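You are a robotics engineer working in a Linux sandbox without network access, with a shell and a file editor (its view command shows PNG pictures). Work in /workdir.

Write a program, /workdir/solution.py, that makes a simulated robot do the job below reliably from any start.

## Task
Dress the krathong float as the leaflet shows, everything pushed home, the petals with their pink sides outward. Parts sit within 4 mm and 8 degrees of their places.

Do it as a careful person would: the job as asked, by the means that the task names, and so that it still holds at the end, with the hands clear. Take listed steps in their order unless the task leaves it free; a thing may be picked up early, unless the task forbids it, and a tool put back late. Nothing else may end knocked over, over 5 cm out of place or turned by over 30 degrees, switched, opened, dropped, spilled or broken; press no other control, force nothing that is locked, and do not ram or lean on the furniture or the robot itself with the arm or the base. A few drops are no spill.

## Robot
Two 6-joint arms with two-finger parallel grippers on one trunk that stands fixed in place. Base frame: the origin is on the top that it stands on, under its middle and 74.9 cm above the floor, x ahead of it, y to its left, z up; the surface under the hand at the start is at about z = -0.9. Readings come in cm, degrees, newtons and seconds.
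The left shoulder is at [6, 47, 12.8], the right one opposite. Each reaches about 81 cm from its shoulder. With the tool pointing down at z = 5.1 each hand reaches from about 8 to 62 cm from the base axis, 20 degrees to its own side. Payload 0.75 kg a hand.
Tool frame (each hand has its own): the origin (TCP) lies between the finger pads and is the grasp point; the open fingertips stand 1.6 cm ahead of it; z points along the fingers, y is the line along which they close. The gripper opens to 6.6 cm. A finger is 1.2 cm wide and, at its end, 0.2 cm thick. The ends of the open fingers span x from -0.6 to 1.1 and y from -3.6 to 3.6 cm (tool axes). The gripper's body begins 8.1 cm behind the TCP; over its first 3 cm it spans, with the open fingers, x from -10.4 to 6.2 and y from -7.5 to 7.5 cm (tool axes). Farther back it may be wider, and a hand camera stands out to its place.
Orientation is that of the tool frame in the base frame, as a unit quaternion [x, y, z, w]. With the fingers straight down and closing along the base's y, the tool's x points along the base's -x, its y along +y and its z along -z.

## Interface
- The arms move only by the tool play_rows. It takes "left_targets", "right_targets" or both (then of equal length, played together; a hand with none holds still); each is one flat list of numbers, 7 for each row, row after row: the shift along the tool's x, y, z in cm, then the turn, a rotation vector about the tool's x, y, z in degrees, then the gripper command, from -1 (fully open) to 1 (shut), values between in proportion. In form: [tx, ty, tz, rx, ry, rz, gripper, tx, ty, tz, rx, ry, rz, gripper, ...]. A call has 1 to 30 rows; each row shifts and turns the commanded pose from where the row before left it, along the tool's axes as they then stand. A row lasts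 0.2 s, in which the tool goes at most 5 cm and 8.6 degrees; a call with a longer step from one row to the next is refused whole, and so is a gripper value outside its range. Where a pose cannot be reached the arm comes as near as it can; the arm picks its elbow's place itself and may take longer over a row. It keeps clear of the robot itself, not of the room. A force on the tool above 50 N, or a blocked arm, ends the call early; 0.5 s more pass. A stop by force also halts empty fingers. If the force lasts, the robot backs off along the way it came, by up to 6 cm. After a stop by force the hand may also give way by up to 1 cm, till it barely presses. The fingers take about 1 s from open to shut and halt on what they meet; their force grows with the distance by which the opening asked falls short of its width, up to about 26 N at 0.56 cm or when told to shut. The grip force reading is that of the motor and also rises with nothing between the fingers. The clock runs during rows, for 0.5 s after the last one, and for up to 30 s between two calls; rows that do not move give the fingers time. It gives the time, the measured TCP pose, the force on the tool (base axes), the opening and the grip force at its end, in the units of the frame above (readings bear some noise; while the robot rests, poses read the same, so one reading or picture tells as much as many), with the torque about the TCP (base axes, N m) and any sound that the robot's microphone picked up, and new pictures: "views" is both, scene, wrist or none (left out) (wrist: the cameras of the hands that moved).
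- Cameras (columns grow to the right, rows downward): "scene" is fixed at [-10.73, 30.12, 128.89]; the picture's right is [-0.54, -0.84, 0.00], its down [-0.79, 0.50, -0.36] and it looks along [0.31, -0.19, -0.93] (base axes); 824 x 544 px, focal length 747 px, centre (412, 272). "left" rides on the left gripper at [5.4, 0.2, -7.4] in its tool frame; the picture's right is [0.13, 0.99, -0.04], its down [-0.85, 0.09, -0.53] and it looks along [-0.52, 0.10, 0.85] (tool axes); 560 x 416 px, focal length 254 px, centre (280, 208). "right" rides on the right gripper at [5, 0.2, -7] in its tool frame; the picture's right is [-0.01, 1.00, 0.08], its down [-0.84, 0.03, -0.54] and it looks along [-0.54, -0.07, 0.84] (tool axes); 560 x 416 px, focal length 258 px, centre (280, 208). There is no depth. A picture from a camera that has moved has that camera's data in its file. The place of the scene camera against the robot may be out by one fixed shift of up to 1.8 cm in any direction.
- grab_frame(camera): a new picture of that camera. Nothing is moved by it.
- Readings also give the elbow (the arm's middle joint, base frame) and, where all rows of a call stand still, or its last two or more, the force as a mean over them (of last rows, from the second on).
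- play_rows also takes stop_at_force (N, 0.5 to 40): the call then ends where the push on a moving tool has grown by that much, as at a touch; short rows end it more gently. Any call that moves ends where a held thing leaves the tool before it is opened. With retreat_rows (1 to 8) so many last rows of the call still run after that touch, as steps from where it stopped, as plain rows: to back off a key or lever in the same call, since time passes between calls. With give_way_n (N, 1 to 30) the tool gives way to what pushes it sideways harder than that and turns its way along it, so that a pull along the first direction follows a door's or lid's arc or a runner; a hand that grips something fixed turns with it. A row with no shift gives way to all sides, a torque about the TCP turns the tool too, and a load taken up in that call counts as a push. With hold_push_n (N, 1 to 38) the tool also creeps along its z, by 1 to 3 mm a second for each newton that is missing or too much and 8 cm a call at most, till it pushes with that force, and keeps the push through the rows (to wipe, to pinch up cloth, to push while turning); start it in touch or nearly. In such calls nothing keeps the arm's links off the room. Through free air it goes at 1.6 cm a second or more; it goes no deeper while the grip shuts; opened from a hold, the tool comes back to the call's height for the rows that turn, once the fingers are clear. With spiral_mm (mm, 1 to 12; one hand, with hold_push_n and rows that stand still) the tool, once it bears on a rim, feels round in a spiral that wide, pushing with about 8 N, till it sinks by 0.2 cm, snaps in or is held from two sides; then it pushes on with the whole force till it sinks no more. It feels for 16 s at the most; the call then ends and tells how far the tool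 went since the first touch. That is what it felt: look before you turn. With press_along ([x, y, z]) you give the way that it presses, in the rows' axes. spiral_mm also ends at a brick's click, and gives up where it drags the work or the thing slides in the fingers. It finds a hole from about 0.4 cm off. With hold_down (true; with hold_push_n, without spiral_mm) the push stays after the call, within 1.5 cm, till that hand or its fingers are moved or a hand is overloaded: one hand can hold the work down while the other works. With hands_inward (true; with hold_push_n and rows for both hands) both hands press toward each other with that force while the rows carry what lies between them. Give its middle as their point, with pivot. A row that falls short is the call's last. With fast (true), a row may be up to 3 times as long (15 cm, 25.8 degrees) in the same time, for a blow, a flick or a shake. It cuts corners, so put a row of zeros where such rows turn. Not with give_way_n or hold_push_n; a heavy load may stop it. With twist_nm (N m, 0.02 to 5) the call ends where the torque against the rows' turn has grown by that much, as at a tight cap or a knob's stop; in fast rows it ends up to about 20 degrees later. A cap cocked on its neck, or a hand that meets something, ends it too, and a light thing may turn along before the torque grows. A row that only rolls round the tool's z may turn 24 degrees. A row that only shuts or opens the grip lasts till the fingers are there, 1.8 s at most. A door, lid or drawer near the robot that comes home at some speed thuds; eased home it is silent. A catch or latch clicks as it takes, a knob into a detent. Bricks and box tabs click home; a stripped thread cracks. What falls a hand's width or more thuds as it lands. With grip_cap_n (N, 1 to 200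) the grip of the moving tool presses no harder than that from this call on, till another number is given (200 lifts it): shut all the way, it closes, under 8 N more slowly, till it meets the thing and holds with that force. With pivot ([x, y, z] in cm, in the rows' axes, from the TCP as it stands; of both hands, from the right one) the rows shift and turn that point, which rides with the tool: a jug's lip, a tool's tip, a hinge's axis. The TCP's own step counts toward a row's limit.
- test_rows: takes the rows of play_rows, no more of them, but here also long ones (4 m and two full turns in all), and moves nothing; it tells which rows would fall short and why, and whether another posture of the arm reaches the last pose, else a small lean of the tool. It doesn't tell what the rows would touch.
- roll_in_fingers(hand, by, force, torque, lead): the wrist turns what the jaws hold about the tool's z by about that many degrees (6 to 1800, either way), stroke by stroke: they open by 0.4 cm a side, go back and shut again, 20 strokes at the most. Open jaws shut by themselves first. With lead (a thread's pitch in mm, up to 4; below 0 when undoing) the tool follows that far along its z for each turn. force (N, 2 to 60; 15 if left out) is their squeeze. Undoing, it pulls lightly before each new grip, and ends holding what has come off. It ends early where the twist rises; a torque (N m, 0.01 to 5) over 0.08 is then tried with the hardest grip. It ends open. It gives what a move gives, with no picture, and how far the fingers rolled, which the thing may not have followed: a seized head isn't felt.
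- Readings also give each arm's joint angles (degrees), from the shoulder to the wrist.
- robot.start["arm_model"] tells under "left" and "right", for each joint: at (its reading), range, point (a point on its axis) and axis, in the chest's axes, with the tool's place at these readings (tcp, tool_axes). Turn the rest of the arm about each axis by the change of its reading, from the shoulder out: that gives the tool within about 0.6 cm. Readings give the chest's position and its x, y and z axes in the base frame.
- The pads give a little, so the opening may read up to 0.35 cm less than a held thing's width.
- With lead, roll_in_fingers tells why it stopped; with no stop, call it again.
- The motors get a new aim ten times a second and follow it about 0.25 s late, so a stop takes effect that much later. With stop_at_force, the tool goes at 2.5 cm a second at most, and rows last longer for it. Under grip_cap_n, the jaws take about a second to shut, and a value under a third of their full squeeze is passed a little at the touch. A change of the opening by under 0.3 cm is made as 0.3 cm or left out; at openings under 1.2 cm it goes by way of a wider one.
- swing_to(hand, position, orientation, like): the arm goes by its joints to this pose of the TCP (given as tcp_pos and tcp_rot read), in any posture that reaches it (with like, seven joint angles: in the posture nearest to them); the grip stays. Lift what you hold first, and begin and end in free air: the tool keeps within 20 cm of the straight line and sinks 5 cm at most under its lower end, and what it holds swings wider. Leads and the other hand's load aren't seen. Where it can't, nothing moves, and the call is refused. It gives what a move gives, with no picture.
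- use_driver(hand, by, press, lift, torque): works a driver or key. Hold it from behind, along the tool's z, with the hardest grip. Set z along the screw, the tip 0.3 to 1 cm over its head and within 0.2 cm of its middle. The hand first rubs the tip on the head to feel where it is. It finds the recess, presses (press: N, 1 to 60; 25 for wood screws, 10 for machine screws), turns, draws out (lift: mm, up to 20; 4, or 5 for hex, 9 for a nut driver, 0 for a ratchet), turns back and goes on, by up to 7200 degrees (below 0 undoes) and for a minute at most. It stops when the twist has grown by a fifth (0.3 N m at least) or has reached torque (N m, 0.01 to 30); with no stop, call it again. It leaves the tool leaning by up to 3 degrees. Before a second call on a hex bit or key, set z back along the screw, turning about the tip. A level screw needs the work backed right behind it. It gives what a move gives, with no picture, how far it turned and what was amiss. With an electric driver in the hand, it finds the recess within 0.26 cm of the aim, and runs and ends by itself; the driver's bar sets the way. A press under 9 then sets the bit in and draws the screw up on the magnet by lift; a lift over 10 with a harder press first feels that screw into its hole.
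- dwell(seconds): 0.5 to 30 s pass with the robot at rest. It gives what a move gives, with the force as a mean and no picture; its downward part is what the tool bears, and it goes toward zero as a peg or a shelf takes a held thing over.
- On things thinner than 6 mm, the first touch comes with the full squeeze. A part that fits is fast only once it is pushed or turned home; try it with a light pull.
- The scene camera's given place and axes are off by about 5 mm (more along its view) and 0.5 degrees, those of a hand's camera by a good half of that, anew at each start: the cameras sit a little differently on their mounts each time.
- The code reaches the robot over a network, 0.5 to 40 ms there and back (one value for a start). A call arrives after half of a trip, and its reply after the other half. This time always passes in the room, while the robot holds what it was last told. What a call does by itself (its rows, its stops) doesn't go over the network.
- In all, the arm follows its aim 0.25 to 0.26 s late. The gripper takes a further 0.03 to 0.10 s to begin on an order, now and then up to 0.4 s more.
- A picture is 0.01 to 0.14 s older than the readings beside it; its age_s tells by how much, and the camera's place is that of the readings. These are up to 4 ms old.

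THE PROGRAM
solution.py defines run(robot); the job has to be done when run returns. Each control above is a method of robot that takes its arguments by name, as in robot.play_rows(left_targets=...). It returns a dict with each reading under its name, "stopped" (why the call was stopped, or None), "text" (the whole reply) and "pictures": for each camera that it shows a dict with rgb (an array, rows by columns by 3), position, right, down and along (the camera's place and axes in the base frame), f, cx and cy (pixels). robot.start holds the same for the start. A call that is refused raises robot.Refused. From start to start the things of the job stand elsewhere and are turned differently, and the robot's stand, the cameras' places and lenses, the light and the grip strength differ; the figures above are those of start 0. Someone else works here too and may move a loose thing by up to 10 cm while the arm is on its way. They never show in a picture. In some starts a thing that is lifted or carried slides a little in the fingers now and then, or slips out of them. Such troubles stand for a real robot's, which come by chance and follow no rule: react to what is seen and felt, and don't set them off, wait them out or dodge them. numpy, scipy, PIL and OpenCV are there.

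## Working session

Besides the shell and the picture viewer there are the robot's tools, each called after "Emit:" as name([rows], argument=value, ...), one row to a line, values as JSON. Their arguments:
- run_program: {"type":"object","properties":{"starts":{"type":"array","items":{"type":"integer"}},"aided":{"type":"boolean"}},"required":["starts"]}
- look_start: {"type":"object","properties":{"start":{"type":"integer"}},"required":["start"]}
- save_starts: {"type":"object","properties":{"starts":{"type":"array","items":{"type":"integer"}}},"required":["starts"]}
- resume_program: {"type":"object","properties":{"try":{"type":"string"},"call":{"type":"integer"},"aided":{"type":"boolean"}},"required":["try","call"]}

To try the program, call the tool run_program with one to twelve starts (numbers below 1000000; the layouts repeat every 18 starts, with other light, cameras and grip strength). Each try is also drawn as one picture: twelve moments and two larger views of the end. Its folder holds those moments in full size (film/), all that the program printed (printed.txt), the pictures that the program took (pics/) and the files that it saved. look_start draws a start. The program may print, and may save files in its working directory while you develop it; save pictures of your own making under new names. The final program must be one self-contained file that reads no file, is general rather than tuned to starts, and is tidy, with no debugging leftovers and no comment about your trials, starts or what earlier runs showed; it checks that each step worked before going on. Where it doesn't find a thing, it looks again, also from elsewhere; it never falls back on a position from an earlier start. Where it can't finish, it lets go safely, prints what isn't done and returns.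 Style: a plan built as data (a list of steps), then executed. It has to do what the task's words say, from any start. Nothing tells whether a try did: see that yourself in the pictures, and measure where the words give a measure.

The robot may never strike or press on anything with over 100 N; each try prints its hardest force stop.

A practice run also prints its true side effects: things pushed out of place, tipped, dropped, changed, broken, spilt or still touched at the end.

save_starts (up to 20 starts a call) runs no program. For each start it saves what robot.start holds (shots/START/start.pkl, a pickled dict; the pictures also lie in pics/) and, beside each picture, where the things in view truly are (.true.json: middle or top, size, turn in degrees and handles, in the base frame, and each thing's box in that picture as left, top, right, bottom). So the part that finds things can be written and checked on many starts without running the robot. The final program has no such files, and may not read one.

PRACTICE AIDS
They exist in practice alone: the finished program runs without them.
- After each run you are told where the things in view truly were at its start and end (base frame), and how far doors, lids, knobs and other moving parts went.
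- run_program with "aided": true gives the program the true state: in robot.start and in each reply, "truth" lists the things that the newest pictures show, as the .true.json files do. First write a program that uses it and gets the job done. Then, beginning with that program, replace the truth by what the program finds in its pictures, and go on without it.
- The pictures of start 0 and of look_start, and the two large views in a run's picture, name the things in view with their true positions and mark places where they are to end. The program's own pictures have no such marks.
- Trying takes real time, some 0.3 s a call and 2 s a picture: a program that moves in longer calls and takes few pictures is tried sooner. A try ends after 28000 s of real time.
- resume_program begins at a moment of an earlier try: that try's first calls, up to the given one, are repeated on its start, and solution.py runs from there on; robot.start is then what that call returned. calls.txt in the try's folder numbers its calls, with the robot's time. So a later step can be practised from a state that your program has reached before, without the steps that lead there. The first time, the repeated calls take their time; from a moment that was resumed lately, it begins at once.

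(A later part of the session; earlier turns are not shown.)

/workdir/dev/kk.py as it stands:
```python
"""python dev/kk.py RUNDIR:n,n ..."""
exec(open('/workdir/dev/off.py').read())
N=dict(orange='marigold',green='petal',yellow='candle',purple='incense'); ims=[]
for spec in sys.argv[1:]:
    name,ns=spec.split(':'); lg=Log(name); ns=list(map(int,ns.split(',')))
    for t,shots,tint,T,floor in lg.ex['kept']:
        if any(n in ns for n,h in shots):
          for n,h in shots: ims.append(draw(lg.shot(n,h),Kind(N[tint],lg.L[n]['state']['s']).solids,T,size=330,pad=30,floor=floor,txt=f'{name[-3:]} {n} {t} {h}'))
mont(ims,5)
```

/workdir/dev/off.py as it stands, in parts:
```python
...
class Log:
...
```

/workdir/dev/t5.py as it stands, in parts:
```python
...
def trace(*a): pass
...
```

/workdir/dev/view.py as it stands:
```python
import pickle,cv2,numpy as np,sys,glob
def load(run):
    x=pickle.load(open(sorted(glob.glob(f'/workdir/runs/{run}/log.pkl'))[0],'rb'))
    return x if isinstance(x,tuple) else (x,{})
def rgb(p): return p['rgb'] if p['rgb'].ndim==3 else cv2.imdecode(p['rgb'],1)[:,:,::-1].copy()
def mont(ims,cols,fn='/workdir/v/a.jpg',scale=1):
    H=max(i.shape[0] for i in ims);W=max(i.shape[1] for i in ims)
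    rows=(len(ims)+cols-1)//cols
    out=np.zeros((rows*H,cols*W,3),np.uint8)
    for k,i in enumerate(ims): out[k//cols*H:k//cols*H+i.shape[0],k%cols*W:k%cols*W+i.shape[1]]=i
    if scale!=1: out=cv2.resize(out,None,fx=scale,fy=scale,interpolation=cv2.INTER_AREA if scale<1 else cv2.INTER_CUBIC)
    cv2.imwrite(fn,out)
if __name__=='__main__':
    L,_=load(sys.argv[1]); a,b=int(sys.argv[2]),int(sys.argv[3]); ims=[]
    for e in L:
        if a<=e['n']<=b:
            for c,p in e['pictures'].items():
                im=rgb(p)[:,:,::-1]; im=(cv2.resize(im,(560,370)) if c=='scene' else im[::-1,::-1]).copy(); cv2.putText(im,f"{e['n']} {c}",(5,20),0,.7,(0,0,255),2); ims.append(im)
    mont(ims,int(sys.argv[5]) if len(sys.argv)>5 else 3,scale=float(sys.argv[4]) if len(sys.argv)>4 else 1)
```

```bash
cd /workdir && cat src/20_arm.py src/15_shapes.py
```

```text
# ---------------------------------------------------------------- cameras

def camera_pose(picture):
    axes = np.c_[picture["right"], picture["down"], picture["along"]]
    return pose(picture["position"], Rotation.from_matrix(axes).as_matrix())


def white_balance(rgb):
    """The gains that take a camera's colour cast away, by the palest things in one of its pictures."""
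    paleness = rgb.min(2)
    gains = np.array([1, 1, 0.92]) / (rgb[paleness >= np.percentile(paleness, 70)].mean(0) + 1)
    return gains / gains.min()


class Shot:
    """A hand camera's picture with the readings that go with it."""

    def __init__(self, arm, picture):
        self.arm, self.q, self.maps = arm, arm.q, {}
        self.rgb = np.minimum(picture["rgb"] * arm.gains + 0.5, 255).astype(np.uint8)
        self.centre = np.array([picture["cx"], picture["cy"]]) - 0.5
        self.rest = inv(arm.model.forward(self.q)) @ camera_pose(picture) @ inv(arm.mount)
        self.fingers = finger_solids(arm.tool, arm.width) + finger_solids(arm.partner.tool, arm.partner.width)
        self.place()

    def place(self):
        """Put the camera where the arm's calibration says that it truly was."""
        self.tool = self.arm.chain.forward(self.q) @ self.rest
        self.camera, self.f = self.tool @ self.arm.lens, self.arm.f

    @property
    def eye(self):
        return self.camera[:3, 3]

    def project(self, points):
        local = apply(inv(self.camera), points)
        return local[..., :2] / np.maximum(local[..., 2:], 0.5) * self.f + self.centre

    def rays(self, pixels):
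        flat = (np.asarray(pixels, float) - self.centre) / self.f
        return np.concatenate([flat, np.ones_like(flat[..., :1])], -1) @ self.camera[:3, :3].T

    def on_level(self, pixels, z):
        rays = self.rays(pixels)
        return self.eye + rays * ((z - self.eye[2]) / np.minimum(rays[..., 2:], -1e-3))

    def shows(self, pixels, margin=0):
        return np.all(np.abs(pixels - self.centre) < self.centre - margin, axis=-1)

    def sample(self, tint, pixels):
        """How near the colour at these pixels (rows by columns by 2) is to a tint; without one, the colour itself."""
        if tint not in self.maps:
            image = cv2.GaussianBlur(self.rgb.astype(np.float32), (0, 0), 0.6) + 10
            if tint:
                r, g, b = cv2.split(np.log(image))
                image = -np.hypot(1.6 * (r - g - TINTS[tint][0]), b - g - TINTS[tint][1])
            self.maps[tint] = image
        return cv2.remap(self.maps[tint], pixels.astype(np.float32), None, cv2.INTER_LINEAR,
                         borderMode=cv2.BORDER_REPLICATE)

    def sees(self, points, blinds=()):
        """Which points lie in the picture and behind neither a finger nor one of the (solid, pose) pairs."""
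        seen = self.shows(self.project(points), 4) & ((points - self.eye) @ self.camera[:3, 2] > 2)
        ways = unit(points - self.eye)
        for solid, T in [*self.fingers, *blinds]:
            near = seen & (np.linalg.norm(np.cross(ways, apply(T, solid.middle) - self.eye), axis=1) < solid.radius)
            if near.any():
                seen[near] = solid.hit(apply(inv(T), self.eye), apply(inv(T), points[near])) > 1
        return seen


# ---------------------------------------------------------------- arms

class Arm:
    """Moves one arm in true poses, making up for its joints' errors and friction."""

    OPEN = 6.6
    DRAG = 4.0  # the upward force in N that the joints' friction feigns while the tool comes down
    BURDEN = 14.5  # a pull in N that neither friction nor a part's weight explains

    def __init__(self, robot, hand):
        start = robot.start
        self.robot, self.hand, self.partner = robot, hand, None
        self.model = Chain(start["arm_model"][hand], np.array(start["chest position"]))
        self.side = np.sign(self.model.shoulder[1])
        self.sag = np.array([0, 1, 0.4, 0, 0, 0]) * DEG  # joint minus aim, without friction
        self.grip = -1.0
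        self.kind = self.hold = None  # what it holds, and that part's pose in the tool frame
        self.note(start)
        self.aim = self.q
        picture = start["pictures"][hand]
        self.focal, self.gains = picture["f"], white_balance(np.asarray(picture["rgb"]))
        self.field = picture["cy"] / self.focal  # the slope of the picture's upper edge
        self.mount = inv(self.model.forward(self.q)) @ camera_pose(picture)
        self.assume(np.zeros(49))

    def assume(self, errors):
        """Take these as the errors of the joints, of the camera's seat and of its focal length."""
        self.errors = errors
        self.chain = self.model.bent(errors[:42].reshape(6, 7))
        self.lens = self.mount @ pose(errors[42:45], rot(errors[45:48]))
        self.f = self.focal * (1 + errors[48])

    def note(self, reply):
        """Take in a reply's readings; the tool's pose adds digits to the joint angles."""
        h = self.hand
        self.width, self.push = reply[h + "_grip_width"], reply[h + "_contact_force"][2] - self.DRAG
        self.force = np.array(reply[h + "_contact_force"])  #D
        q = np.array(reply[h + "_joint angles"])[JOINTS] * DEG
        T, J = self.model.jacobian(q)
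        turn = rotvec(Rotation.from_quat(reply[h + "_tcp_rot"]).as_matrix() @ T[:3, :3].T)
        self.q = q + damped_step(J, np.r_[reply[h + "_tcp_pos"] - T[:3, 3], turn], 12, 15)

    @property
    def tool(self):
        return self.chain.forward(self.q)

    def view(self, target, heading, lean, roll, distance):
        """The tool pose that has a target so far from the camera, and ahead of the fingertips in its picture."""
        R = tool_axes(heading, lean, roll)
        eye = target - R @ self.lens[:3, :3] @ unit(np.array([0, -0.25, 1])) * distance
        return pose(eye - R @ self.lens[:3, 3], R)

    def look(self):
        return Shot(self, self.play([], still=2, views="wrist")["pictures"][self.hand])

    def resume(self):
        """Give the motors a known aim where the arm stands, since rows only count from the last one."""
        self.aim = self.q - self.sag
        T = self.model.forward(self.aim)
        try:
            self.note(self.robot.swing_to(
                hand=self.hand, position=T[:3, 3].tolist(), like=(np.insert(self.aim, 2, 0) / DEG).tolist(),
                orientation=Rotation.from_matrix(T[:3, :3]).as_quat().tolist()))
        except self.robot.Refused:
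            self.aim = self.q

    def play(self, aims, still=0, views="none", **options):
        """Lead the motors' aim through these joint angles, one row each."""
        before = self.q
        aims = [self.aim, *aims]
        way = np.sign(aims[-1] - aims[max(len(aims) - 3, 0)])
        aims = aims[1:] + aims[-1:] * still
        for first in range(0, len(aims), 30):
            rows = []
            for q in aims[first:first + 30]:
                step = inv(self.model.forward(self.aim)) @ self.model.forward(q)
                rows += [*step[:3, 3], *(rotvec(step[:3, :3]) / DEG), self.grip]
                self.aim = q
            targets = {self.hand + "_targets": [float(v) for v in rows]}
            reply = self.robot.play_rows(views=views, **targets, **options)
            self.note(reply)
            if reply["stopped"] or "out of reach" in reply["text"]:
                self.resume()
                raise Trouble("the %s hand was stopped" % self.hand)
        if self.push < 2.5:
            lag, band = self.q - self.aim, self.band(self.q)
            sliding = (self.q - before) * way > 0.1 * DEG
            self.sag = np.where(sliding, lag + way * band, np.clip(self.sag, lag - band, lag + band))
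        return reply

    def load(self, q):
        """How far the arm is stretched out, 1 being usual."""
        wrist = self.chain.frames(q)[1][4]
        return (np.hypot(*(wrist - self.chain.shoulder)[:2]) + 10) / 52

    def band(self, q):
        """How far friction lets each joint trail its aim, either way."""
        return np.array([0.1, self.load(q), 0.2, 0.1, 0.08, 0.1]) * DEG

    def follow(self, path, pace=2.5, **options):
        """Go through joint angles, aiming past them by what weight and friction hold back."""
        aims, last = [self.aim], self.q
        side = np.clip((self.aim - self.q + self.sag) / self.band(self.q), -1, 1)
        for q in path:
            side = np.clip(side + (q - last) / (0.2 * DEG), -1, 1)
            self.sag[1] *= self.load(q) / self.load(last)
            goal, begin = q - self.sag + side * self.band(q), aims[-1]
            length, angle = gap(self.model.forward(begin), self.model.forward(goal))
            count = int(max(length / pace, angle / (6.5 * DEG), np.abs(goal - begin).max() / (7 * DEG))) + 1
            aims += [begin + (goal - begin) * (i + 1) / count for i in range(count)]
            last = q
        if path:
            self.play(aims[1:], **options)

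    def go(self, goal, pace=1.2, **options):
        """Move the tool along a straight line."""
        path = self.chain.line(self.q, goal)
        if path is None:
            raise Trouble("the %s hand can't go there" % self.hand)
        self.follow(path, pace, **options)

    def fingers(self, width, force=200):
        """Set the opening; at 0 the fingers shut with the given force."""
        grip = float(np.clip(1 - 2 * width / self.OPEN, -1, 1))
        if grip != self.grip:
            self.grip = grip
            self.play([], still=3, grip_cap_n=force)

    def feels(self, kind):
        """Whether the shut fingers stand as far apart as a part of this kind is thick."""
        return 0.4 * kind.thickness < self.width < 1.3 * kind.thickness + 0.2

    def offset(self, goal, point):
        """Where a tool point is against where it would be with the tool at the goal."""
        return apply(self.tool, point) - apply(goal, point)

    def creep(self, goal, point, rise, gain=0.8):
        """One small step up or down that steers a tool point toward the goal's plumb line."""
        T, J = self.chain.jacobian(self.q, point)
        turn = rotvec(goal[:3, :3] @ T[:3, :3].T)
        turn *= gain * max(0.0, 1 - 0.7 * DEG / (np.linalg.norm(turn) + 1e-9))
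        self.play([self.aim + damped_step(J, np.r_[-gain * self.offset(goal, point)[:2], rise, turn], 6, 1)])
        trace("creep", rise, self.offset(goal, point), self.force, self.width)  #D

    def lower(self, goal, point, height=0.0):
        """Come down in even steps till a tool point is so high above its goal, or something is in the way."""
        for _ in range(8 + int(2 * self.offset(goal, point)[2])):
            left = self.offset(goal, point)[2] - height
            if left < 0.15 or self.push > 4:
                return
            self.creep(goal, point, -left / np.ceil(left / 0.65))

    def line_up(self, goal, point):
        """Bring a tool point to just above its goal, coming down afresh where it lands beside the plumb line."""
        for within in (0.07, 0.08, 0.1, np.inf):
            self.lower(goal, point, 0.35)
            if np.hypot(*self.offset(goal, point)[:2]) < within:
                return
            self.go(raised(goal, 3.5))
            self.go(raised(goal, 2.0))

    def press(self, goal, point, depth, force):
        """Lower a tool point so deep under its goal, or till it meets that force; tells how deep it is then."""
        for _ in range(12):
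            if -self.offset(goal, point)[2] > depth or self.push > force:
                break
            self.creep(goal, point, -0.35)
        return -self.offset(goal, point)[2]

    def ease(self, point):
        """Take the push off, so that the arm won't spring when the fingers open."""
        for _ in range(6):
            if self.push > 0:
                self.creep(self.tool, point, 0.1 + self.push / 15)

    def draw(self, point, height):
        """Pull a tool point straight up."""
        start = self.tool
        for _ in range(16):
            if self.offset(start, point)[2] > height:
                return
            self.creep(start, point, 0.65)


def damped_step(J, miss, lever, damping):
    """The joint step that best makes up a miss of place and turn, turns counting with the lever."""
    weight = np.array([1, 1, 1, lever, lever, lever])
    A = J * weight[:, None]
    return np.linalg.solve(A.T @ A + damping ** 2 * np.eye(6), A.T @ (miss * weight))

# ---------------------------------------------------------------- shapes

# Each colour as the logs of red and of blue over green, overdrawn so that paler views still lean to it.
TINTS = {"green": (-1.3, -1.3), "orange": (1.5, -1.0), "yellow": (0.15, -2.0), "pink": (1.0, 0.6),
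         "purple": (0.9, 1.3), "red": (1.5, 0.1), "tan": (0.45, -1.4)}


class Solid:
    """A convex piece of one colour."""

    def __init__(self, corners, tint=None):
        self.corners, self.tint = np.asarray(corners, float), tint
        hull = ConvexHull(self.corners)
        self.faces = hull.equations
        self.planes = np.unique(self.faces.round(5), axis=0)
        self.sides = np.c_[np.repeat(np.arange(len(self.faces)), 3), hull.neighbors.ravel()]
        self.edges = self.corners[hull.simplices[:, [1, 2, 2, 0, 0, 1]].reshape(-1, 2)]
        self.middle = self.corners.mean(0)
        self.radius = np.linalg.norm(self.corners - self.middle, axis=1).max()

    def scaled(self, scale):
        return Solid(self.corners * scale, self.tint)

    def hit(self, eye, points):
        """Where the ray from the eye through each point enters the piece: 1 at the point, inf for nowhere."""
        rate = (points - eye) @ self.planes[:, :3].T + 1e-9
        t = -(self.planes[:, :3] @ eye + self.planes[:, 3]) / rate
        enter, leave = np.where(rate < 0, t, -np.inf).max(1), np.where(rate > 0, t, np.inf).min(1)
        return np.where((enter < leave) & (leave > 0), enter, np.inf)

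    def outline(self, eye, spacing):
        """Points of the outline, so many radians apart, their outward normals and the piece's width there."""
        front = self.faces[:, :3] @ eye + self.faces[:, 3] > 0
        a, b = self.edges[front[self.sides[:, 0]] & ~front[self.sides[:, 1]]].transpose(1, 0, 2)
        ends = np.r_[0, np.cumsum(np.linalg.norm(unit(a - eye) - unit(b - eye), axis=1))]
        at = np.interp(np.arange(spacing / 2, ends[-1], spacing), ends, np.arange(len(ends)))
        a, b = a[at.astype(int)], b[at.astype(int)]
        points = a + (at % 1)[:, None] * (b - a)
        normals = unit(np.cross(b - a, points - eye))
        normals *= np.sign(np.sum(normals * (points - self.middle), axis=1))[:, None]
        steps = np.array([0.1, 0.2, 0.3, 0.45, 0.7, 1.0])
        inside = points[:, None] - normals[:, None] * steps[:, None]
        covered = np.isfinite(self.hit(eye, inside.reshape(-1, 3))).reshape(-1, len(steps))
        return points, normals, (covered * steps).max(1, initial=0) + 0.05

    def skin(self, spacing):
        """Points along the edges."""
        a, b = self.edges.transpose(1, 0, 2)
        t = np.linspace(0, 1, int(4 * self.radius / spacing) + 2)[:, None, None]
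        points = np.vstack([self.corners, (a + t * (b - a)).reshape(-1, 3)])
        return points[np.unique((points / spacing).round(), axis=0, return_index=True)[1]]


def turned(tint, *rings, count=12):
    """A round piece from (height, radius) pairs."""
    return Solid(np.vstack([ring(radius, count) + UP * height for height, radius in rings]), tint)


def mirrored(tint, *corners):
    """A piece from the corners on its +y side."""
    return Solid([(x, side * y, z) for x, y, z in corners for side in (1, -1)], tint)


def box(xs, ys, zs):
    return Solid(list(itertools.product(xs, ys, zs)))


def distances(placed, points):
    """How far each point is at the least from the nearest of the (solid, pose) pairs; below 0 inside."""
    planes = np.vstack([solid.planes @ inv(T) for solid, T in placed]).astype(np.float32)
    firsts = np.cumsum([len(solid.planes) for solid, _ in placed[:-1]], dtype=int)
    heights = planes[:, :3] @ points.T.astype(np.float32) + planes[:, 3:]
    return np.min([block.max(0) for block in np.split(heights, firsts)], axis=0)


# The hand in its tool frame: a finger with its pad on y = 0, then rail, motor, two cameras and wrist.
FINGER = np.array([(x, y, z) for z, xs, ys in [(1.65, (-0.35, 0.85), (0, 0.35)), (-4.5, (-2.3, 2.5), (0.45, 2.6)),
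                                                 (-7.0, (-2.5, 2.7), (0.45, 2.6))] for x in xs for y in ys])
FINGERS = {side: Solid(FINGER * [1, side, 1]) for side in (1, -1)}
HAND = [box((-3.6, 3.3), (-7.6, 7.6), (-10, -7)), box((-2.6, 2.6), (-2.6, 2.6), (-16, -10)),
        box((4.2, 6.3), (-0.8, 1.4), (-9.2, -7)), box((-11.6, -3.5), (-2.4, 2.4), (-13.4, -9.5)),
        turned(None, (-15, 3.5), (-19, 5), (-24, 4), count=8)]
HAND_SKIN = np.vstack([solid.skin(3.0) for solid in HAND] + [solid.corners for solid in HAND])
# The trunk, the arms' bases, and the unseen room outside them.
SURROUND = [Solid(np.vstack([ring(5.5, 10) + (3, 0, -2), ring(5.5, 10) + (3, 0, 5), ring(4, 10) + (-10, 0, 45)])),
            *[Solid(np.vstack([ring(8, 10) + (6, 47 * side, z) for z in (-2, 16)])) for side in (1, -1)],
            *[box((-90, 90), (66 * side, 99 * side), (-9, 90)) for side in (1, -1)]]


def finger_solids(tool, width):
    return [(finger, tool @ pose((0, side * width / 2, 0))) for side, finger in FINGERS.items()]


def hand_corners(tool, width):
    return np.vstack([apply(tool, HAND_SKIN)] + [apply(T, solid.corners) for solid, T in finger_solids(tool, width)])


def room_to_points(tool, width, points):
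    """The room between the hand and each point; all but the fingers count with a margin."""
    rooms = np.full(len(points), 5.0)
    near = np.linalg.norm(points - apply(tool, (-2, 0, -7)), axis=1) < 16
    rooms[near] = np.minimum(distances(finger_solids(tool, width), points[near]),
                             distances([(solid, tool) for solid in HAND], points[near]) - 0.5)
    return rooms


def room_to_walls(tool, width, walls):
    rooms = distances(walls, hand_corners(tool, width))
    return min(rooms[:len(HAND_SKIN)].min() - 0.7, rooms.min())


# ---------------------------------------------------------------- the kit

# The kit's shapes at full size; its true size is measured on the float.
FLOAT_RADIUS, FLOAT_HEIGHT, RACK_HEIGHT, DEPTH = 10.0, 4.0, 2.6, 2.03
HOLES = np.vstack([np.zeros((1, 3)), ring(8.6, 8), ring(5.2, 5), ring(2.3, 3)])
HOLE_KINDS = ["candle"] + ["petal"] * 8 + ["marigold"] * 5 + ["incense"] * 3
HOLE_AREAS = np.array([1.14] + [0.43] * 8 + [0.13] * 5 + [0.06] * 3)
ORDER = ("marigold", "petal", "candle", "incense")

# A part's frame starts at its tip, with z along it and x toward a petal's pink side.
PETAL_FOLD = [(-0.4, 2.17, 6.26), (-0.19, 2.17, 6.26), (0.45, 0, 6.26)]
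SHAPES = {
    "marigold": [turned("orange", *[(3.8 + 1.5 * np.sin(a), 1.78 * np.cos(a)) for a in np.linspace(-1.3, 1.3, 6)]),
                 turned("green", (2.0, 0.33), (2.75, 0.6), count=8),
                 turned("tan", (0, 0.03), (0.42, 0.18), (2.1, 0.18), count=8)],
    "petal": [mirrored("green", (-0.4, 1.9, 2), (-0.19, 1.9, 2), (0.45, 0.6, 2), (-0.4, 2.75, 4.15),
                       (-0.19, 2.75, 4.15), (0.46, 1.2, 3.8), *PETAL_FOLD),
              mirrored("green", *PETAL_FOLD, (1.03, 0.1, 9.7), (1.27, 0.1, 9.7)),
              mirrored("pink", *[(x, y, z) for x in (0.47, 0.5) for y, z in [(0.47, 2), (0.85, 3.57), (0, 5.2)]]),
              mirrored("tan", *[(x, 0.54, z) for x in (-0.17, 0.17) for z in (0, 2.05)])],
    "candle": [turned("yellow", (0, 0.45), (0.25, 0.61), (10.0, 0.61), (10.7, 0.18))],
    "incense": [turned("purple", (5.23, 0.21), (17.05, 0.21), count=8),
                turned("red", (0, 0.03), (0.35, 0.125), (5.23, 0.125), count=8)],
}
# Thickness between the pads, how far off one picture may put the tip, and the heights that show the colour.
TRAITS = {"marigold": (3.2, 0.9, (3.8,)), "petal": (0.9, (0.6, 1.9, 1.9), (5.8, 6.6, 7.4)),
          "candle": (1.2, 1.9, (3, 4.5, 6, 7.5, 9)), "incense": (0.45, 0.9, (6, 7.5, 9, 10.5, 12, 14, 16))}
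# In N: the grip, a push that means a touch, and the hardest push inside a hole.
FORCES = {"marigold": (10, 3.5, 5), "petal": (22, 3.3, 15), "candle": (20, 4, 10), "incense": (20, 2.5, 2.5)}
# Where the pads go (x and z), the tilt of the faces there, and the fingers' leans with their drawbacks.
GRIPS = {"marigold": [(0, 3.85, 0, {25: 0, 35: 0.1, 45: 0.5})],
         "petal": [(0.05, 4.6, 0, {35: 0, 45: 0.3}),
                   (0.2, 7.05, 11, {-8: 1.0, 0: 0.7, 8: 0.5, 16: 0.4, 25: 0.4, 35: 0.4, 45: 0.6})],
         "candle": [(0, 8.2, 0, {20: 0.1, 30: 0, 40: 0.3})],
         "incense": [(0, 11.5, 0, {15: 0.2, 20: 0.1, 25: 0, 32: 0.2}), (0, 14, 0, {12: 0.7, 20: 0.6, 30: 0.6})]}


class Kind:
    """One kind of part at the kit's true size."""

    def __init__(self, name, scale):
        self.name, self.round = name, name != "petal"
        self.holes = [i for i, kind in enumerate(HOLE_KINDS) if kind == name]
        self.solids = [solid.scaled(scale) for solid in SHAPES[name]]
        self.skin = np.vstack([solid.skin(0.8) for solid in self.solids])
        self.length = max(solid.corners[:, 2].max() for solid in self.solids) + 0.4
        self.skin = np.vstack([self.skin, [*self.skin[self.skin[:, 2].argmax(), :2], self.length]])
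        self.force, self.touch, self.push = FORCES[name]
        thickness, self.leeway, heights = TRAITS[name]
        self.thickness, self.core = thickness * scale, np.array(heights) * scale
        self.opening = self.thickness + 1.2
        if name == "marigold":
            self.skin[:, :2] *= 0.92  # its fringe gives way
        self.grips = [(pose((x * scale, 0, z * scale), rot([0, tilt * DEG, 0]) @ tool_axes(side * 90 * DEG, lean * DEG))
                       @ pose(-PAD), drawback)
                      for x, z, tilt, leans in GRIPS[name] for lean, drawback in leans.items()
                      for side in ((0,) if self.round else (1, -1))]
```

```bash
cd /workdir; sed -n 798,1011p runs/033_start801467/trace.txt | grep -v creep | cut -c1-220; echo; sed -n 798,860p runs/033_start801467/trace.txt | grep creep | cut -c1-160
```

```text
1001 1450 STEP pick
1007 1466 part petal None [-0.12 -0.15 -0.01] [ 0.22  0.52 -1.07] [0.49 0.28]
1011 1471 grip 0.73
1018 1476 STEP gauge
1027 1503 gauge petal [ 2.74 -0.04  4.09] [-0.05 -0.09 -0.13] [ 0.84  0.53 -0.22] [0.53 0.68] 0.73 1
1027 1503 STEP insert
1031 1516 hover [-0.01 -0.01 -0.01] [0.46 0.69] 0.73
1031 1516 register [ 7 15  0 14] [ 0.39 -0.37  0.34 -0.01 -0.01 -0.1 ] 0.25
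1031 1516 shift [-0.1  0.2]
1037 1520 MISS petal 7 0 -0.11
1047 1537 gauge petal [ 2.71 -0.3   4.13] [-0.03 -0.26  0.05] [ 2.77 -0.99 -0.86] [0.5 0.7] 0.73 1
1052 1551 hover [ 0.02 -0.08 -0.08] [0.32 0.72] 0.73
1052 1551 register [ 7 15  0 14] [ 0.02 -0.04  0.61 -0.   -0.01 -0.02] 0.28
1052 1551 shift [0. 0.]
1087 1582 MISS petal 7 1 -0.03
1096 1597 gauge petal [ 2.73 -0.41  3.95] [ 0.01 -0.07 -0.15] [-1.62  2.11 -2.04] [0.4  0.67] 0.73 1
1101 1611 hover [0.1  0.05 0.01] [0.38 0.66] 0.73
1101 1611 register [15  7  0 14] [ 0.02  0.23  0.45 -0.01 -0.01 -0.01] 0.23
1101 1611 shift [0.   0.05]
1108 1616 MISS petal 7 2 -0.07
1121 1636 gauge petal [ 2.82 -0.47  3.93] [ 0.04 -0.09 -0.03] [ 0.62  0.32 -0.49] [0.42 0.64] 0.73 1
1125 1649 hover [ 0.04  0.05 -0.03] [0.36 0.63] 0.73
1125 1649 register [15  7  0 14] [ 0.18 -0.31  0.34 -0.04 -0.02  0.08] 0.41
1125 1649 shift [-0.05  0.2 ]
1143 1665 MISS petal 7 3 0.02
1155 1684 gauge petal [ 2.81 -0.53  3.88] [-0.03 -0.08 -0.03] [ 0.43  0.35 -0.1 ] [0.42 0.61] 0.73 1
1159 1697 hover [ 0.07  0.06 -0.01] [0.39 0.61] 0.73
1159 1697 register [15  7  0 14] [-0.24  0.13  0.2  -0.03 -0.    0.  ] 0.26
1159 1697 shift [ 0.  -0.1]
1186 1721 MISS petal 7 4 0.03
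1198 1740 gauge petal [ 2.81 -0.53  3.82] [-0.03 -0.03 -0.06] [ 0.17 -0.25 -0.09] [0.42 0.6 ] 0.73 1
1202 1753 hover [ 0.03  0.06 -0.01] [0.35 0.59] 0.73
1202 1753 register [15  7  0 14] [-0.    0.19  0.55 -0.02 -0.04 -0.06] 0.3
1202 1753 shift [-0.05  0.2 ]
1216 1765 MISS petal 7 5 0.04
1227 1782 gauge petal [ 2.86 -0.5   3.8 ] [ 0.04  0.   -0.01] [0.15 0.22 0.28] [0.44 0.61] 0.73 1
1231 1795 hover [0.05 0.05 0.01] [0.38 0.61] 0.73
1231 1795 register [15  7  0 14] [ 0.3  -0.11  0.2  -0.03 -0.02  0.18] 0.35
1231 1795 shift [-0.05 -0.05]
1253 1814 MISS petal 7 6 -0.0
1263 1831 gauge petal [ 2.79 -0.52  3.82] [-0.09 -0.04  0.01] [ 0.3  -0.43 -0.1 ] [0.42 0.62] 0.73 1
1267 1844 hover [-0.03 -0.   -0.01] [0.32 0.63] 0.73
1267 1844 register [15  7  0 14] [-0.04 -0.36  0.43 -0.03 -0.02  0.09] 0.39
1267 1844 shift [-0.05  0.25]
1280 1855 MISS petal 7 7 -0.01
1290 1872 gauge petal [ 2.83 -0.52  3.84] [ 0.05 -0.    0.02] [-0.48  0.22 -0.73] [0.42 0.59] 0.73 1
1290 1872 TROUBLE the petal won't go home

1009 1469 creep -0.43 [-0.05  0.07  0.49] [0.9 1.3 5. ] 2.61
1010 1469 creep -0.49 [ 0.02 -0.05  0.  ] [1.5 1.9 4.6] 2.61
1012 1472 creep 0.65 [-0.23  0.01  0.02] [ 1.8 -0.1 -0.2] 0.73
1013 1473 creep 0.65 [-0.57  0.04  0.2 ] [ 0.6 -1.1 -6.7] 0.73
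1014 1473 creep 0.65 [-0.25  0.04  0.76] [-0.5  0.1 -6.5] 0.73
1015 1474 creep 0.65 [-0.04  0.08  1.43] [-1.8 -0.2 -6.3] 0.73
1016 1475 creep 0.65 [ 0.04 -0.06  2.09] [ 1.5 -0.1 -5.2] 0.73
1017 1476 creep 0.65 [-0.11 -0.13  2.69] [-0.9 -0.6 -6.9] 0.73
1018 1476 creep 0.65 [-0.03  0.    3.39] [-0.6 -1.4 -7.2] 0.73
1032 1517 creep -0.61 [-0.13  0.08  1.6 ] [ 2.3 -6.7  3. ] 0.73
1033 1517 creep -0.63 [-0.02 -0.08  1.41] [ 1.1 -4.2  3.2] 0.73
1034 1518 creep -0.53 [ 0.01 -0.03  0.96] [ 0.5 -3.4  3.7] 0.73
1035 1519 creep -0.61 [ 0.04 -0.04  0.3 ] [ 0.6 -3.3  3.7] 0.73
1036 1520 creep -0.35 [ 0.1  -0.07  0.11] [ 0.7 -6.2  6.2] 0.73
1037 1520 creep -0.35 [ 0.12 -0.23  0.11] [  2.8 -11.6  12.1] 0.73
1038 1521 creep 0.64 [ 0.04  0.28 -0.01] [-2.3  3.5  7.5] 0.73
1039 1522 creep 0.33 [ 0.01  0.22 -0.01] [-2.7  8.2  3.2] 0.73
1040 1522 creep 0.65 [-0.13  0.22 -0.02] [-3.   8.8 -1.7] 0.73
1041 1523 creep 0.65 [-0.15  0.07  0.74] [-4.4 12.6 -2.2] 0.73
1053 1552 creep -0.57 [-0.16  0.13  1.51] [  4.7 -13.8   1.2] 0.73
1054 1553 creep -0.58 [ 0.11 -0.02  1.51] [  3.2 -11.5   2.4] 0.73
1055 1554 creep -0.58 [0.06 0.07 0.82] [  3.9 -10.3   1.6] 0.73
1056 1554 creep -0.47 [ 0.11 -0.06  0.75] [ 3.2 -8.7  3. ] 0.73
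1057 1555 creep -0.4 [0.09 0.03 0.24] [ 2.4 -5.9  1.7] 0.73
1060 1559 creep -0.52 [-0.09  0.06  1.65] [-2.5  7.1  1.1] 0.73
1061 1560 creep -0.43 [-0.07 -0.04  1.07] [-2.7  9.   0.4] 0.73
1062 1560 creep -0.36 [-0.06 -0.29  1.04] [ 0.7 -3.4  4.9] 0.73
1063 1561 creep -0.34 [-0.08 -0.12  0.39] [ 1.  -6.6  3. ] 0.73
1066 1565 creep -0.5 [ 0.03 -0.03  1.72] [-2.9  7.7  0.4] 0.73
1067 1566 creep -0.46 [-0.   -0.02  1.44] [ 1.7 -3.6  4.1] 0.73
1068 1566 creep -0.54 [-0.09 -0.07  0.97] [ 1.  -3.9  3.9] 0.73
1069 1567 creep -0.62 [-0.11 -0.1   0.34] [ 0.9 -3.2  3.8] 0.73
1072 1571 creep -0.62 [ 0.09 -0.03  2.1 ] [  5.5 -15.9   1.5] 0.73
1073 1571 creep -0.58 [0.04 0.09 1.34] [  5.7 -16.5   0.1] 0.73
1074 1572 creep -0.49 [0.07 0.02 1.23] [  5.4 -14.1   1.4] 0.73
1075 1573 creep -0.44 [0.06 0.06 0.77] [  4.7 -13.7   1.3] 0.73
1076 1574 creep -0.42 [0.07 0.01 0.63] [-0.6  2.5 -0.9] 0.73
1077 1574 creep -0.28 [0.07 0.02 0.63] [ 0.1 -0.1 -0.2] 0.73
1078 1575 creep -0.28 [0.07 0.03 0.63] [-0.6  3.6 -0.7] 0.73
1079 1576 creep -0.28 [0.07 0.04 0.62] [-3.2  8.8 -1.7] 0.73
1080 1576 creep -0.27 [ 0.04 -0.    0.62] [-3.2 12.9 -1.3] 0.73
1081 1577 creep -0.27 [-0.1  -0.11  0.52] [-3.3 10.   2.1] 0.73
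1082 1578 creep -0.17 [-0.07 -0.22  0.52] [ 0.2 -0.5  2.6] 0.73
1083 1579 creep -0.17 [-0.1  -0.08  0.32] [-0.4 -3.9  3.5] 0.73
1084 1579 creep -0.35 [-0.11 -0.07  0.18] [ 1.1 -3.5  4.5] 0.73
1085 1580 creep -0.35 [-0.06 -0.09  0.04] [-1.8  1.5  6.6] 0.73
1086 1581 creep -0.35 [-0.03 -0.17  0.06] [-6.1 12.   6.2] 0.73
1087 1582 creep -0.35 [ 0.07 -0.26  0.03] [ -0.3 -10.2  15. ] 0.76
```

```bash
cd /workdir && python dev/kk.py 033_start801467:1027,1031,1047,1052,1096,1101,1290 && cat dev/off.py | head -80 && python - <<'E'
exec(open('/workdir/dev/off.py').read())
lg=Log('033_start801467')
for n in (930,931,932,933,1031,1032,1033,1034,1035,1036,1037,1038,1039,1040,1041,1072,1073,1074,1075,1076,1077,1078,1079,1080,1081):
    r=lg.L[n]
    print(n,[k for k in r.keys()] if n==930 else '', r.get('reply',r).get('left_joint angles'), r.get('reply',r).get('left_contact_force'))
E
```

```text
import sys,glob,time; sys.path.insert(0,'/workdir/dev')
from view import *
for _f in sorted(glob.glob('/workdir/src/*.py')): exec(compile(open(_f).read(),_f,'exec'))
np.set_printoptions(suppress=True, precision=2, linewidth=200)
def trace(*a): print(*[round(float(x),2) if isinstance(x,(float,np.floating)) else x for x in a])
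G={}
def keep(*a,**k): pass
class Fake:
    def __init__(s,start): s.start=start
def dec(e):
    e=dict(e); e['pictures']={c:dict(p,rgb=rgb(p)) for c,p in e['pictures'].items()}; return e
class Log:
    def __init__(s,run):
        s.L,s.ex=load(run); s.arms={h:Arm(Fake(dec(s.L[0])),h) for h in HANDS}
        for h in HANDS:
            e=s.ex['errors'][h]
            if len(e)==13: x=np.zeros(49); x[:42:7]=e[:6]; x[42:]=e[6:]; e=x
            s.arms[h].assume(e); s.arms[h].partner=s.arms[OTHER[h]]
    def arm(s,n,h): a=s.arms[h]; a.note(s.L[n]); return a
    def shot(s,n,h=None):
        h=h or [c for c in s.L[n]['pictures'] if c!='scene'][0]; s.arm(n,OTHER[h]); return Shot(s.arm(n,h),dec(s.L[n])['pictures'][h])
def draw(sh,solids,T,size=360,pad=14,floor=-99,txt='',blinds=()):
    px=sh.project(apply(T,np.vstack([s.corners for s in solids]))); px=np.clip(px,0,[559,415]); c=(px.max(0)+px.min(0))/2; r=int((px.max(0)-px.min(0)).max()/2+pad); c=c.round()
    im=cv2.getRectSubPix(sh.rgb,(2*r+1,2*r+1),tuple(map(float,c))); k=size/(2*r+1); im=cv2.resize(im,(size,size),interpolation=cv2.INTER_CUBIC)
    im=(255*(im/max(im.max(),1))**.75).astype(np.uint8)[:,:,::-1].copy()
    o=Outline(sh,solids,T,floor,blinds)
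    if o.count:
        for p in (sh.project(apply(T,o.points))-c+r+.5)*k-.5: cv2.circle(im,tuple((p*16).astype(int).tolist()),16,(0,0,255) if solids[0].tint=='green' else (255,255,0),-1,cv2.LINE_AA,4)
    im=im[::-1,::-1].copy(); cv2.putText(im,txt,(3,14),0,.45,(255,255,255),1); return im
def rebuild(lg,n):
    """the room and arms as they were at call n"""
    L=lg.L; st=[e for e in L[:n+1] if 'state' in e][-1]['state']; room=Room(st['top'],st['s'])
    ns=[e['n'] for e in L if e.get('state',{}).get('step')=='survey'][:8]; shots=[lg.shot(m) for m in ns]
    first=[lg.shot(e['n']) for e in L if e.get('state',{}).get('step')=='learn_arms']
    if 'fixtures' in st: room.fixtures={k:Solid(c) for k,c in st['fixtures'].items()}
    else: room.fixtures['ahead']=find_leaflet(shots[:4]+first,room); room.fixtures.update(find_racks(shots,room))
    room.parts=[Part(room.kinds[k],P,h) for k,P,h in st['parts']]
    for h in HANDS:
        a=lg.arm(n,h); k,a.hold=st['holds'][h]; a.kind=k and room.kinds[k]
    return room,list(lg.arms.values())
930 ['stopped', 'text', 'time', 'left_tcp_pos', 'left_tcp_rot', 'left_contact_force', 'left_wrist_torque', 'left_grip_width', 'left_grasp_force', 'left_joint angles', 'left_elbow', 'right_tcp_pos', 'right_tcp_rot', 'right_contact_force', 'right_wrist_torque', 'right_grip_width', 'right_grasp_force', 'right_joint angles', 'right_elbow', "left joints allow a turn about the tool's z of", 'chest position', 'chest axes', 'call', 'kw', 'n', 'pictures'] [69.8, 42.9, 0.0, 60.1, -31.9, 64.7, 79.5] [-4.8, 12.9, -1.0]
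931  [69.8, 42.9, 0.0, 60.1, -31.9, 64.7, 79.5] [-4.5, 12.4, -1.0]
932  [69.8, 42.9, 0.0, 60.1, -31.9, 64.7, 79.5] [0.3, -3.8, 2.8]
933  [69.8, 42.9, 0.0, 60.4, -32.0, 64.3, 79.7] [0.4, -2.8, 4.6]
1031  [70.0, 41.8, 0.0, 55.2, -31.0, 70.2, 75.7] [0.8, -4.2, 4.1]
1032  [70.0, 41.8, 0.0, 57.3, -31.3, 68.9, 76.5] [2.3, -6.7, 3.0]
1033  [69.9, 41.8, 0.0, 57.7, -31.3, 68.0, 76.8] [1.1, -4.2, 3.2]
1034  [69.8, 41.9, 0.0, 58.5, -31.5, 67.2, 77.4] [0.5, -3.4, 3.7]
1035  [69.8, 42.1, 0.0, 59.3, -31.8, 66.2, 78.0] [0.6, -3.3, 3.7]
1036  [69.8, 42.2, 0.0, 59.6, -32.0, 65.8, 78.3] [0.7, -6.2, 6.2]
1037  [69.9, 42.0, 0.0, 60.1, -32.7, 65.0, 78.8] [2.8, -11.6, 12.1]
1038  [69.9, 42.0, 0.0, 60.1, -32.6, 65.5, 78.4] [-2.3, 3.5, 7.5]
1039  [69.7, 42.0, 0.0, 60.0, -32.2, 66.0, 78.2] [-2.7, 8.2, 3.2]
1040  [69.6, 42.0, 0.0, 59.9, -31.7, 66.7, 77.8] [-3.0, 8.8, -1.7]
1041  [69.6, 41.9, 0.0, 58.4, -31.1, 67.9, 76.8] [-4.4, 12.6, -2.2]
1072  [70.3, 43.6, 0.0, 53.1, -31.7, 72.8, 75.3] [5.5, -15.9, 1.5]
1073  [70.3, 43.6, 0.0, 54.5, -31.9, 71.7, 76.1] [5.7, -16.5, 0.1]
1074  [70.3, 43.6, 0.0, 54.8, -32.0, 71.3, 76.4] [5.4, -14.1, 1.4]
1075  [70.3, 43.7, 0.0, 55.6, -32.2, 70.5, 76.9] [4.7, -13.7, 1.3]
1076  [70.3, 43.6, 0.0, 56.0, -32.3, 70.1, 77.4] [-0.6, 2.5, -0.9]
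1077  [70.3, 43.7, 0.0, 55.9, -32.3, 70.1, 77.4] [0.1, -0.1, -0.2]
1078  [70.3, 43.7, 0.0, 55.9, -32.3, 70.1, 77.1] [-0.6, 3.6, -0.7]
1079  [70.3, 43.7, 0.0, 56.0, -32.3, 70.1, 77.1] [-3.2, 8.8, -1.7]
1080  [70.3, 43.7, 0.0, 56.0, -32.3, 70.1, 77.3] [-3.2, 12.9, -1.3]
1081  [70.5, 43.8, 0.0, 56.0, -32.3, 70.0, 77.7] [-3.3, 10.0, 2.1]
```

View /workdir/v/a.jpg

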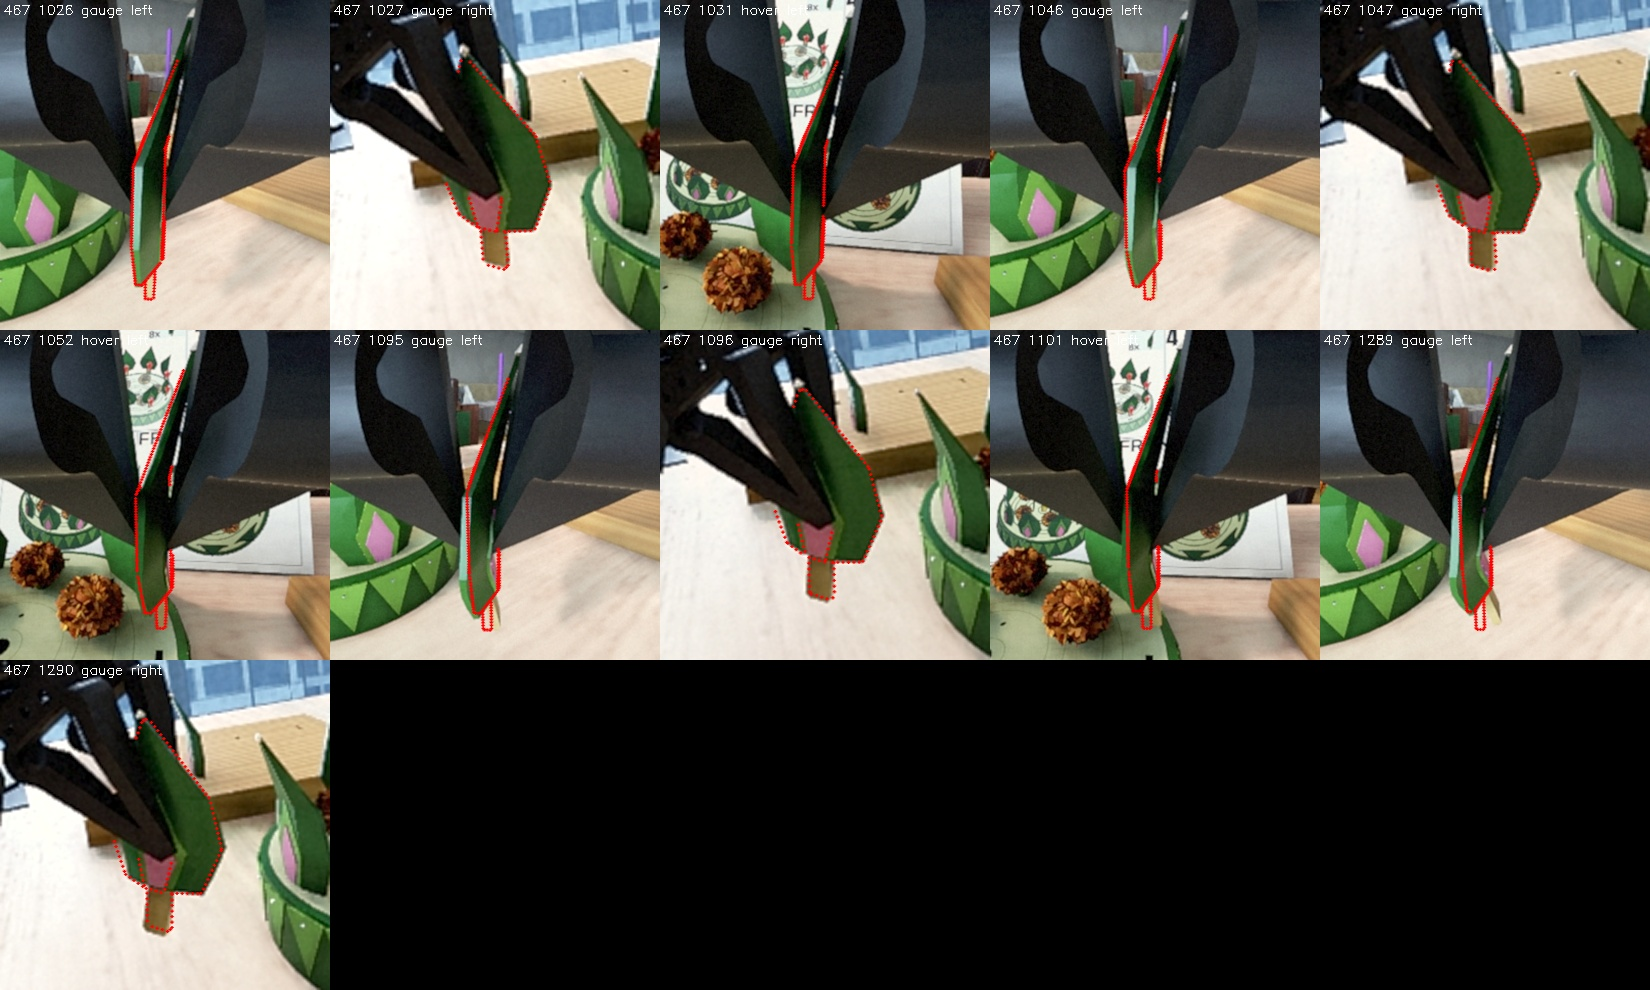

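```bash
cd /workdir && cat > dev/s10.py <<'E'
"""per petal miss: peak force, steps, sideways drag, change of hold y"""
import re,glob,sys,numpy as np
def vecs(l): return [np.array(v.split(),float) for v in re.findall(r'\[([^\]]*)\]',l)]
for f in sorted(sum([glob.glob(f'/workdir/runs/{r}_start*/trace.txt') for r in sys.argv[1:]],[])):
    L=open(f).read().splitlines()
    for i,l in enumerate(L):
        w=l.split()
        if len(w)>3 and w[2]=='MISS' and w[3]=='petal' and int(w[5])<3:
            pre=[vecs(x) for x in L[i-3:i] if ' creep ' in x]
            j=i+1; drag=np.zeros(3)
            while ' creep ' in L[j] and L[j].split()[3]!='0.65': drag+=vecs(L[j])[0]; j+=1
            d0=np.zeros(3)
            while ' creep ' in L[j]:
                if vecs(L[j])[0][2]<0.12: d0=vecs(L[j])[0]
                j+=1
            g=[x for x in L[j:j+3] if ' gauge ' in x]
            print(f.split('/')[-2][:3],f.split('/')[-2][9:],w[0],'p'+w[4],w[5],'z',[p[0][2] for p in pre],'Fz',[p[1][2] for p in pre],'drag %.2f'%np.hypot(*(drag+d0)[:2]),'dy',vecs(g[0])[1][1] if g else None, 'm',vecs(g[0])[3][0] if g else None)
E
python dev/s10.py 026 032 033 | sed 's/np.float64//g; s/[()]//g' | grep -v "801467 \(13\|15\|16\|18\)"
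```

```text
026 1020 574 p7 0 z [0.35, 0.02, -0.08] Fz [4.5, 3.8, 10.3] drag 0.28 dy -0.26 m 0.45
026 1055 794 p3 0 z [-0.07, -0.18, -0.21] Fz [4.2, 5.8, 10.5] drag 0.59 dy -0.13 m 0.47
026 1055 979 p5 0 z [0.37, 0.1, 0.07] Fz [3.3, 5.9, 9.3] drag 0.57 dy -0.01 m 0.44
026 1055 1017 p5 1 z [0.34, 0.19, 0.2] Fz [3.9, 5.7, 7.5] drag 0.41 dy 0.3 m 0.36
026 15 365 p5 0 z [0.32, -0.05, -0.07] Fz [3.5, 4.1, 7.4] drag 0.32 dy -0.05 m 0.54
026 15 388 p5 1 z [0.02, -0.01, -0.05] Fz [3.0, 5.9, 9.2] drag 0.36 dy 0.02 m 0.48
026 15 418 p5 2 z [-0.09, -0.11, -0.12] Fz [4.0, 6.8, 11.0] drag 0.35 dy -0.08 m 0.55
026 15 631 p5 0 z [0.35, 0.02, -0.11] Fz [3.7, 4.0, 8.0] drag 0.23 dy 0.02 m 0.43
026 15 833 p5 0 z [0.07, -0.04, -0.06] Fz [4.0, 6.2, 8.4] drag 0.58 dy -0.08 m 0.44
026 15 857 p5 1 z [0.03, -0.01, -0.02] Fz [4.2, 6.1, 8.0] drag 0.57 dy 0.03 m 0.46
026 2001 556 p8 0 z [0.16, -0.01, -0.06] Fz [2.7, 3.9, 8.8] drag 0.47 dy 0.09 m 0.48
026 2003 810 p4 1 z [0.06, 0.05, 0.01] Fz [3.8, 6.5, 9.7] drag 0.85 dy -0.03 m 0.48
026 2005 369 p5 0 z [0.41, 0.06, -0.07] Fz [4.1, 4.8, 10.8] drag 0.45 dy -0.01 m 0.54
026 2005 391 p5 1 z [0.33, -0.01, -0.05] Fz [3.9, 5.8, 9.3] drag 0.36 dy 0.01 m 0.51
026 2005 587 p5 0 z [0.33, -0.02, -0.09] Fz [3.8, 5.3, 11.1] drag 0.46 dy -0.08 m 0.55
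026 2005 720 p5 0 z [-0.05, -0.12, -0.13] Fz [5.0, 6.3, 12.3] drag 0.18 dy -0.13 m 0.53
026 2005 759 p5 1 z [0.47, 0.16, -0.04] Fz [4.7, 3.0, 9.1] drag 0.28 dy 0.05 m 0.55
026 2005 801 p5 2 z [0.13, -0.08, -0.09] Fz [4.9, 7.1, 9.1] drag 0.48 dy 0.04 m 0.55
026 2005 923 p3 0 z [0.42, 0.08, -0.05] Fz [3.8, 4.8, 8.2] drag 0.13 dy -0.07 m 0.38
026 2005 1006 p4 0 z [0.35, 0.1, 0.07] Fz [3.1, 3.8, 12.0] drag 0.92 dy 0.18 m 0.53
026 2007 430 p5 0 z [0.31, -0.03, -0.14] Fz [3.3, 3.3, 7.8] drag 0.44 dy 0.01 m 0.44
026 2007 453 p5 1 z [0.03, 0.02, 0.01] Fz [4.6, 7.0, 10.8] drag 0.88 dy 0.01 m 0.39
032 2002 835 p3 0 z [0.26, 0.06, 0.03] Fz [2.9, 3.6, 7.8] drag 0.67 dy -0.08 m 0.57
032 2002 858 p3 1 z [0.03, 0.01, -0.03] Fz [3.4, 4.7, 8.4] drag 0.58 dy -0.06 m 0.57
032 2006 604 p7 0 z [0.37, 0.2, 0.09] Fz [3.0, 6.4, 13.3] drag 0.53 dy -0.18 m 0.48
032 3017 369 p5 0 z [0.05, 0.02, 0.03] Fz [3.8, 6.4, 12.5] drag 0.86 dy 0.04 m 0.37
032 3033 581 p5 0 z [0.41, 0.09, -0.09] Fz [2.8, 3.5, 8.5] drag 0.35 dy 0.02 m 0.4
032 3033 798 p3 0 z [-0.04, -0.03, -0.05] Fz [5.4, 6.8, 10.5] drag 0.29 dy 0.04 m 0.35
032 3033 828 p3 1 z [0.44, 0.08, -0.07] Fz [5.0, 3.9, 8.6] drag 0.37 dy -0.03 m 0.34
032 3037 420 p5 0 z [0.41, 0.19, 0.14] Fz [3.9, 5.6, 9.2] drag 0.60 dy 0.09 m 0.54
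032 3037 526 p3 0 z [0.43, 0.25, 0.19] Fz [3.4, 6.6, 9.7] drag 0.96 dy 0.2 m 0.51
032 3058 604 p7 0 z [0.2, 0.08, 0.06] Fz [0.3, 5.3, 11.2] drag 0.31 dy -0.07 m 0.46
032 3082 412 p5 0 z [0.36, 0.12, 0.11] Fz [3.9, 4.5, 8.6] drag 0.48 dy 0.15 m 0.54
032 3082 738 p4 0 z [0.31, 0.16, 0.14] Fz [3.8, 6.1, 10.6] drag 0.89 dy 0.02 m 0.52
033 125542 745 p4 0 z [-0.52, -0.94] Fz [3.9, 4.0] drag 0.22 dy 0.01 m 0.46
033 125542 781 p4 1 z [0.36, 0.04, 0.03] Fz [3.9, 3.7, 9.2] drag 0.34 dy 0.01 m 0.47
033 125542 806 p4 2 z [-0.19, -0.67] Fz [3.6, 1.5] drag 0.31 dy -0.01 m 0.47
033 233019 358 p5 0 z [0.49, 0.05, 0.0] Fz [3.9, 5.0, 10.1] drag 0.73 dy 0.1 m 0.55
033 233019 440 p8 0 z [0.06, 0.05, 0.04] Fz [4.5, 7.2, 8.5] drag 0.14 dy 0.04 m 0.5
033 371104 703 p8 0 z [0.39, 0.09, -0.11] Fz [4.1, 4.3, 11.4] drag 1.00 dy 0.13 m 0.41
033 371104 723 p8 1 z [0.46, 0.07, 0.05] Fz [5.0, 4.6, 10.5] drag 0.47 dy -0.06 m 0.38
033 512750 421 p5 0 z [0.38, 0.05, -0.04] Fz [3.5, 4.5, 8.1] drag 0.47 dy 0.01 m 0.56
033 678921 993 p3 0 z [-0.78, -0.83, -0.85] Fz [16.9, 17.0, 21.7] drag 1.21 dy -0.26 m 0.44
033 801467 421 p5 0 z [0.91, 0.41, 0.11] Fz [3.7, 4.3, 8.1] drag 0.47 dy 0.0 m 0.52
033 801467 512 p2 0 z [0.24, 0.06, 0.06] Fz [3.5, 5.4, 9.5] drag 0.59 dy 0.35 m 0.44
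033 801467 536 p2 1 z [0.03, 0.02, -0.03] Fz [4.2, 5.7, 10.8] drag 0.36 dy 0.07 m 0.38
033 801467 567 p2 2 z [0.08, -0.03, -0.11] Fz [4.7, 7.1, 11.8] drag 0.53 dy 0.04 m 0.37
033 801467 742 p3 1 z [0.06, -0.04, -0.1] Fz [3.8, 7.3, 9.3] drag 0.77 dy -0.08 m 0.4
033 801467 1037 p7 0 z [0.3, 0.11, 0.11] Fz [3.7, 6.2, 12.1] drag 0.72 dy -0.26 m 0.5
033 801467 1087 p7 1 z [0.04, 0.06, 0.03] Fz [6.6, 6.2, 15.0] drag 0.62 dy -0.07 m 0.4
033 801467 1108 p7 2 z [0.06, 0.09, 0.07] Fz [4.5, 6.9, 13.2] drag 0.59 dy -0.09 m 0.42
033 801467 1912 p7 2 z [-0.01, -0.04, -0.03] Fz [3.7, 6.4, 8.5] drag 0.08 dy 0.03 m 0.41
```

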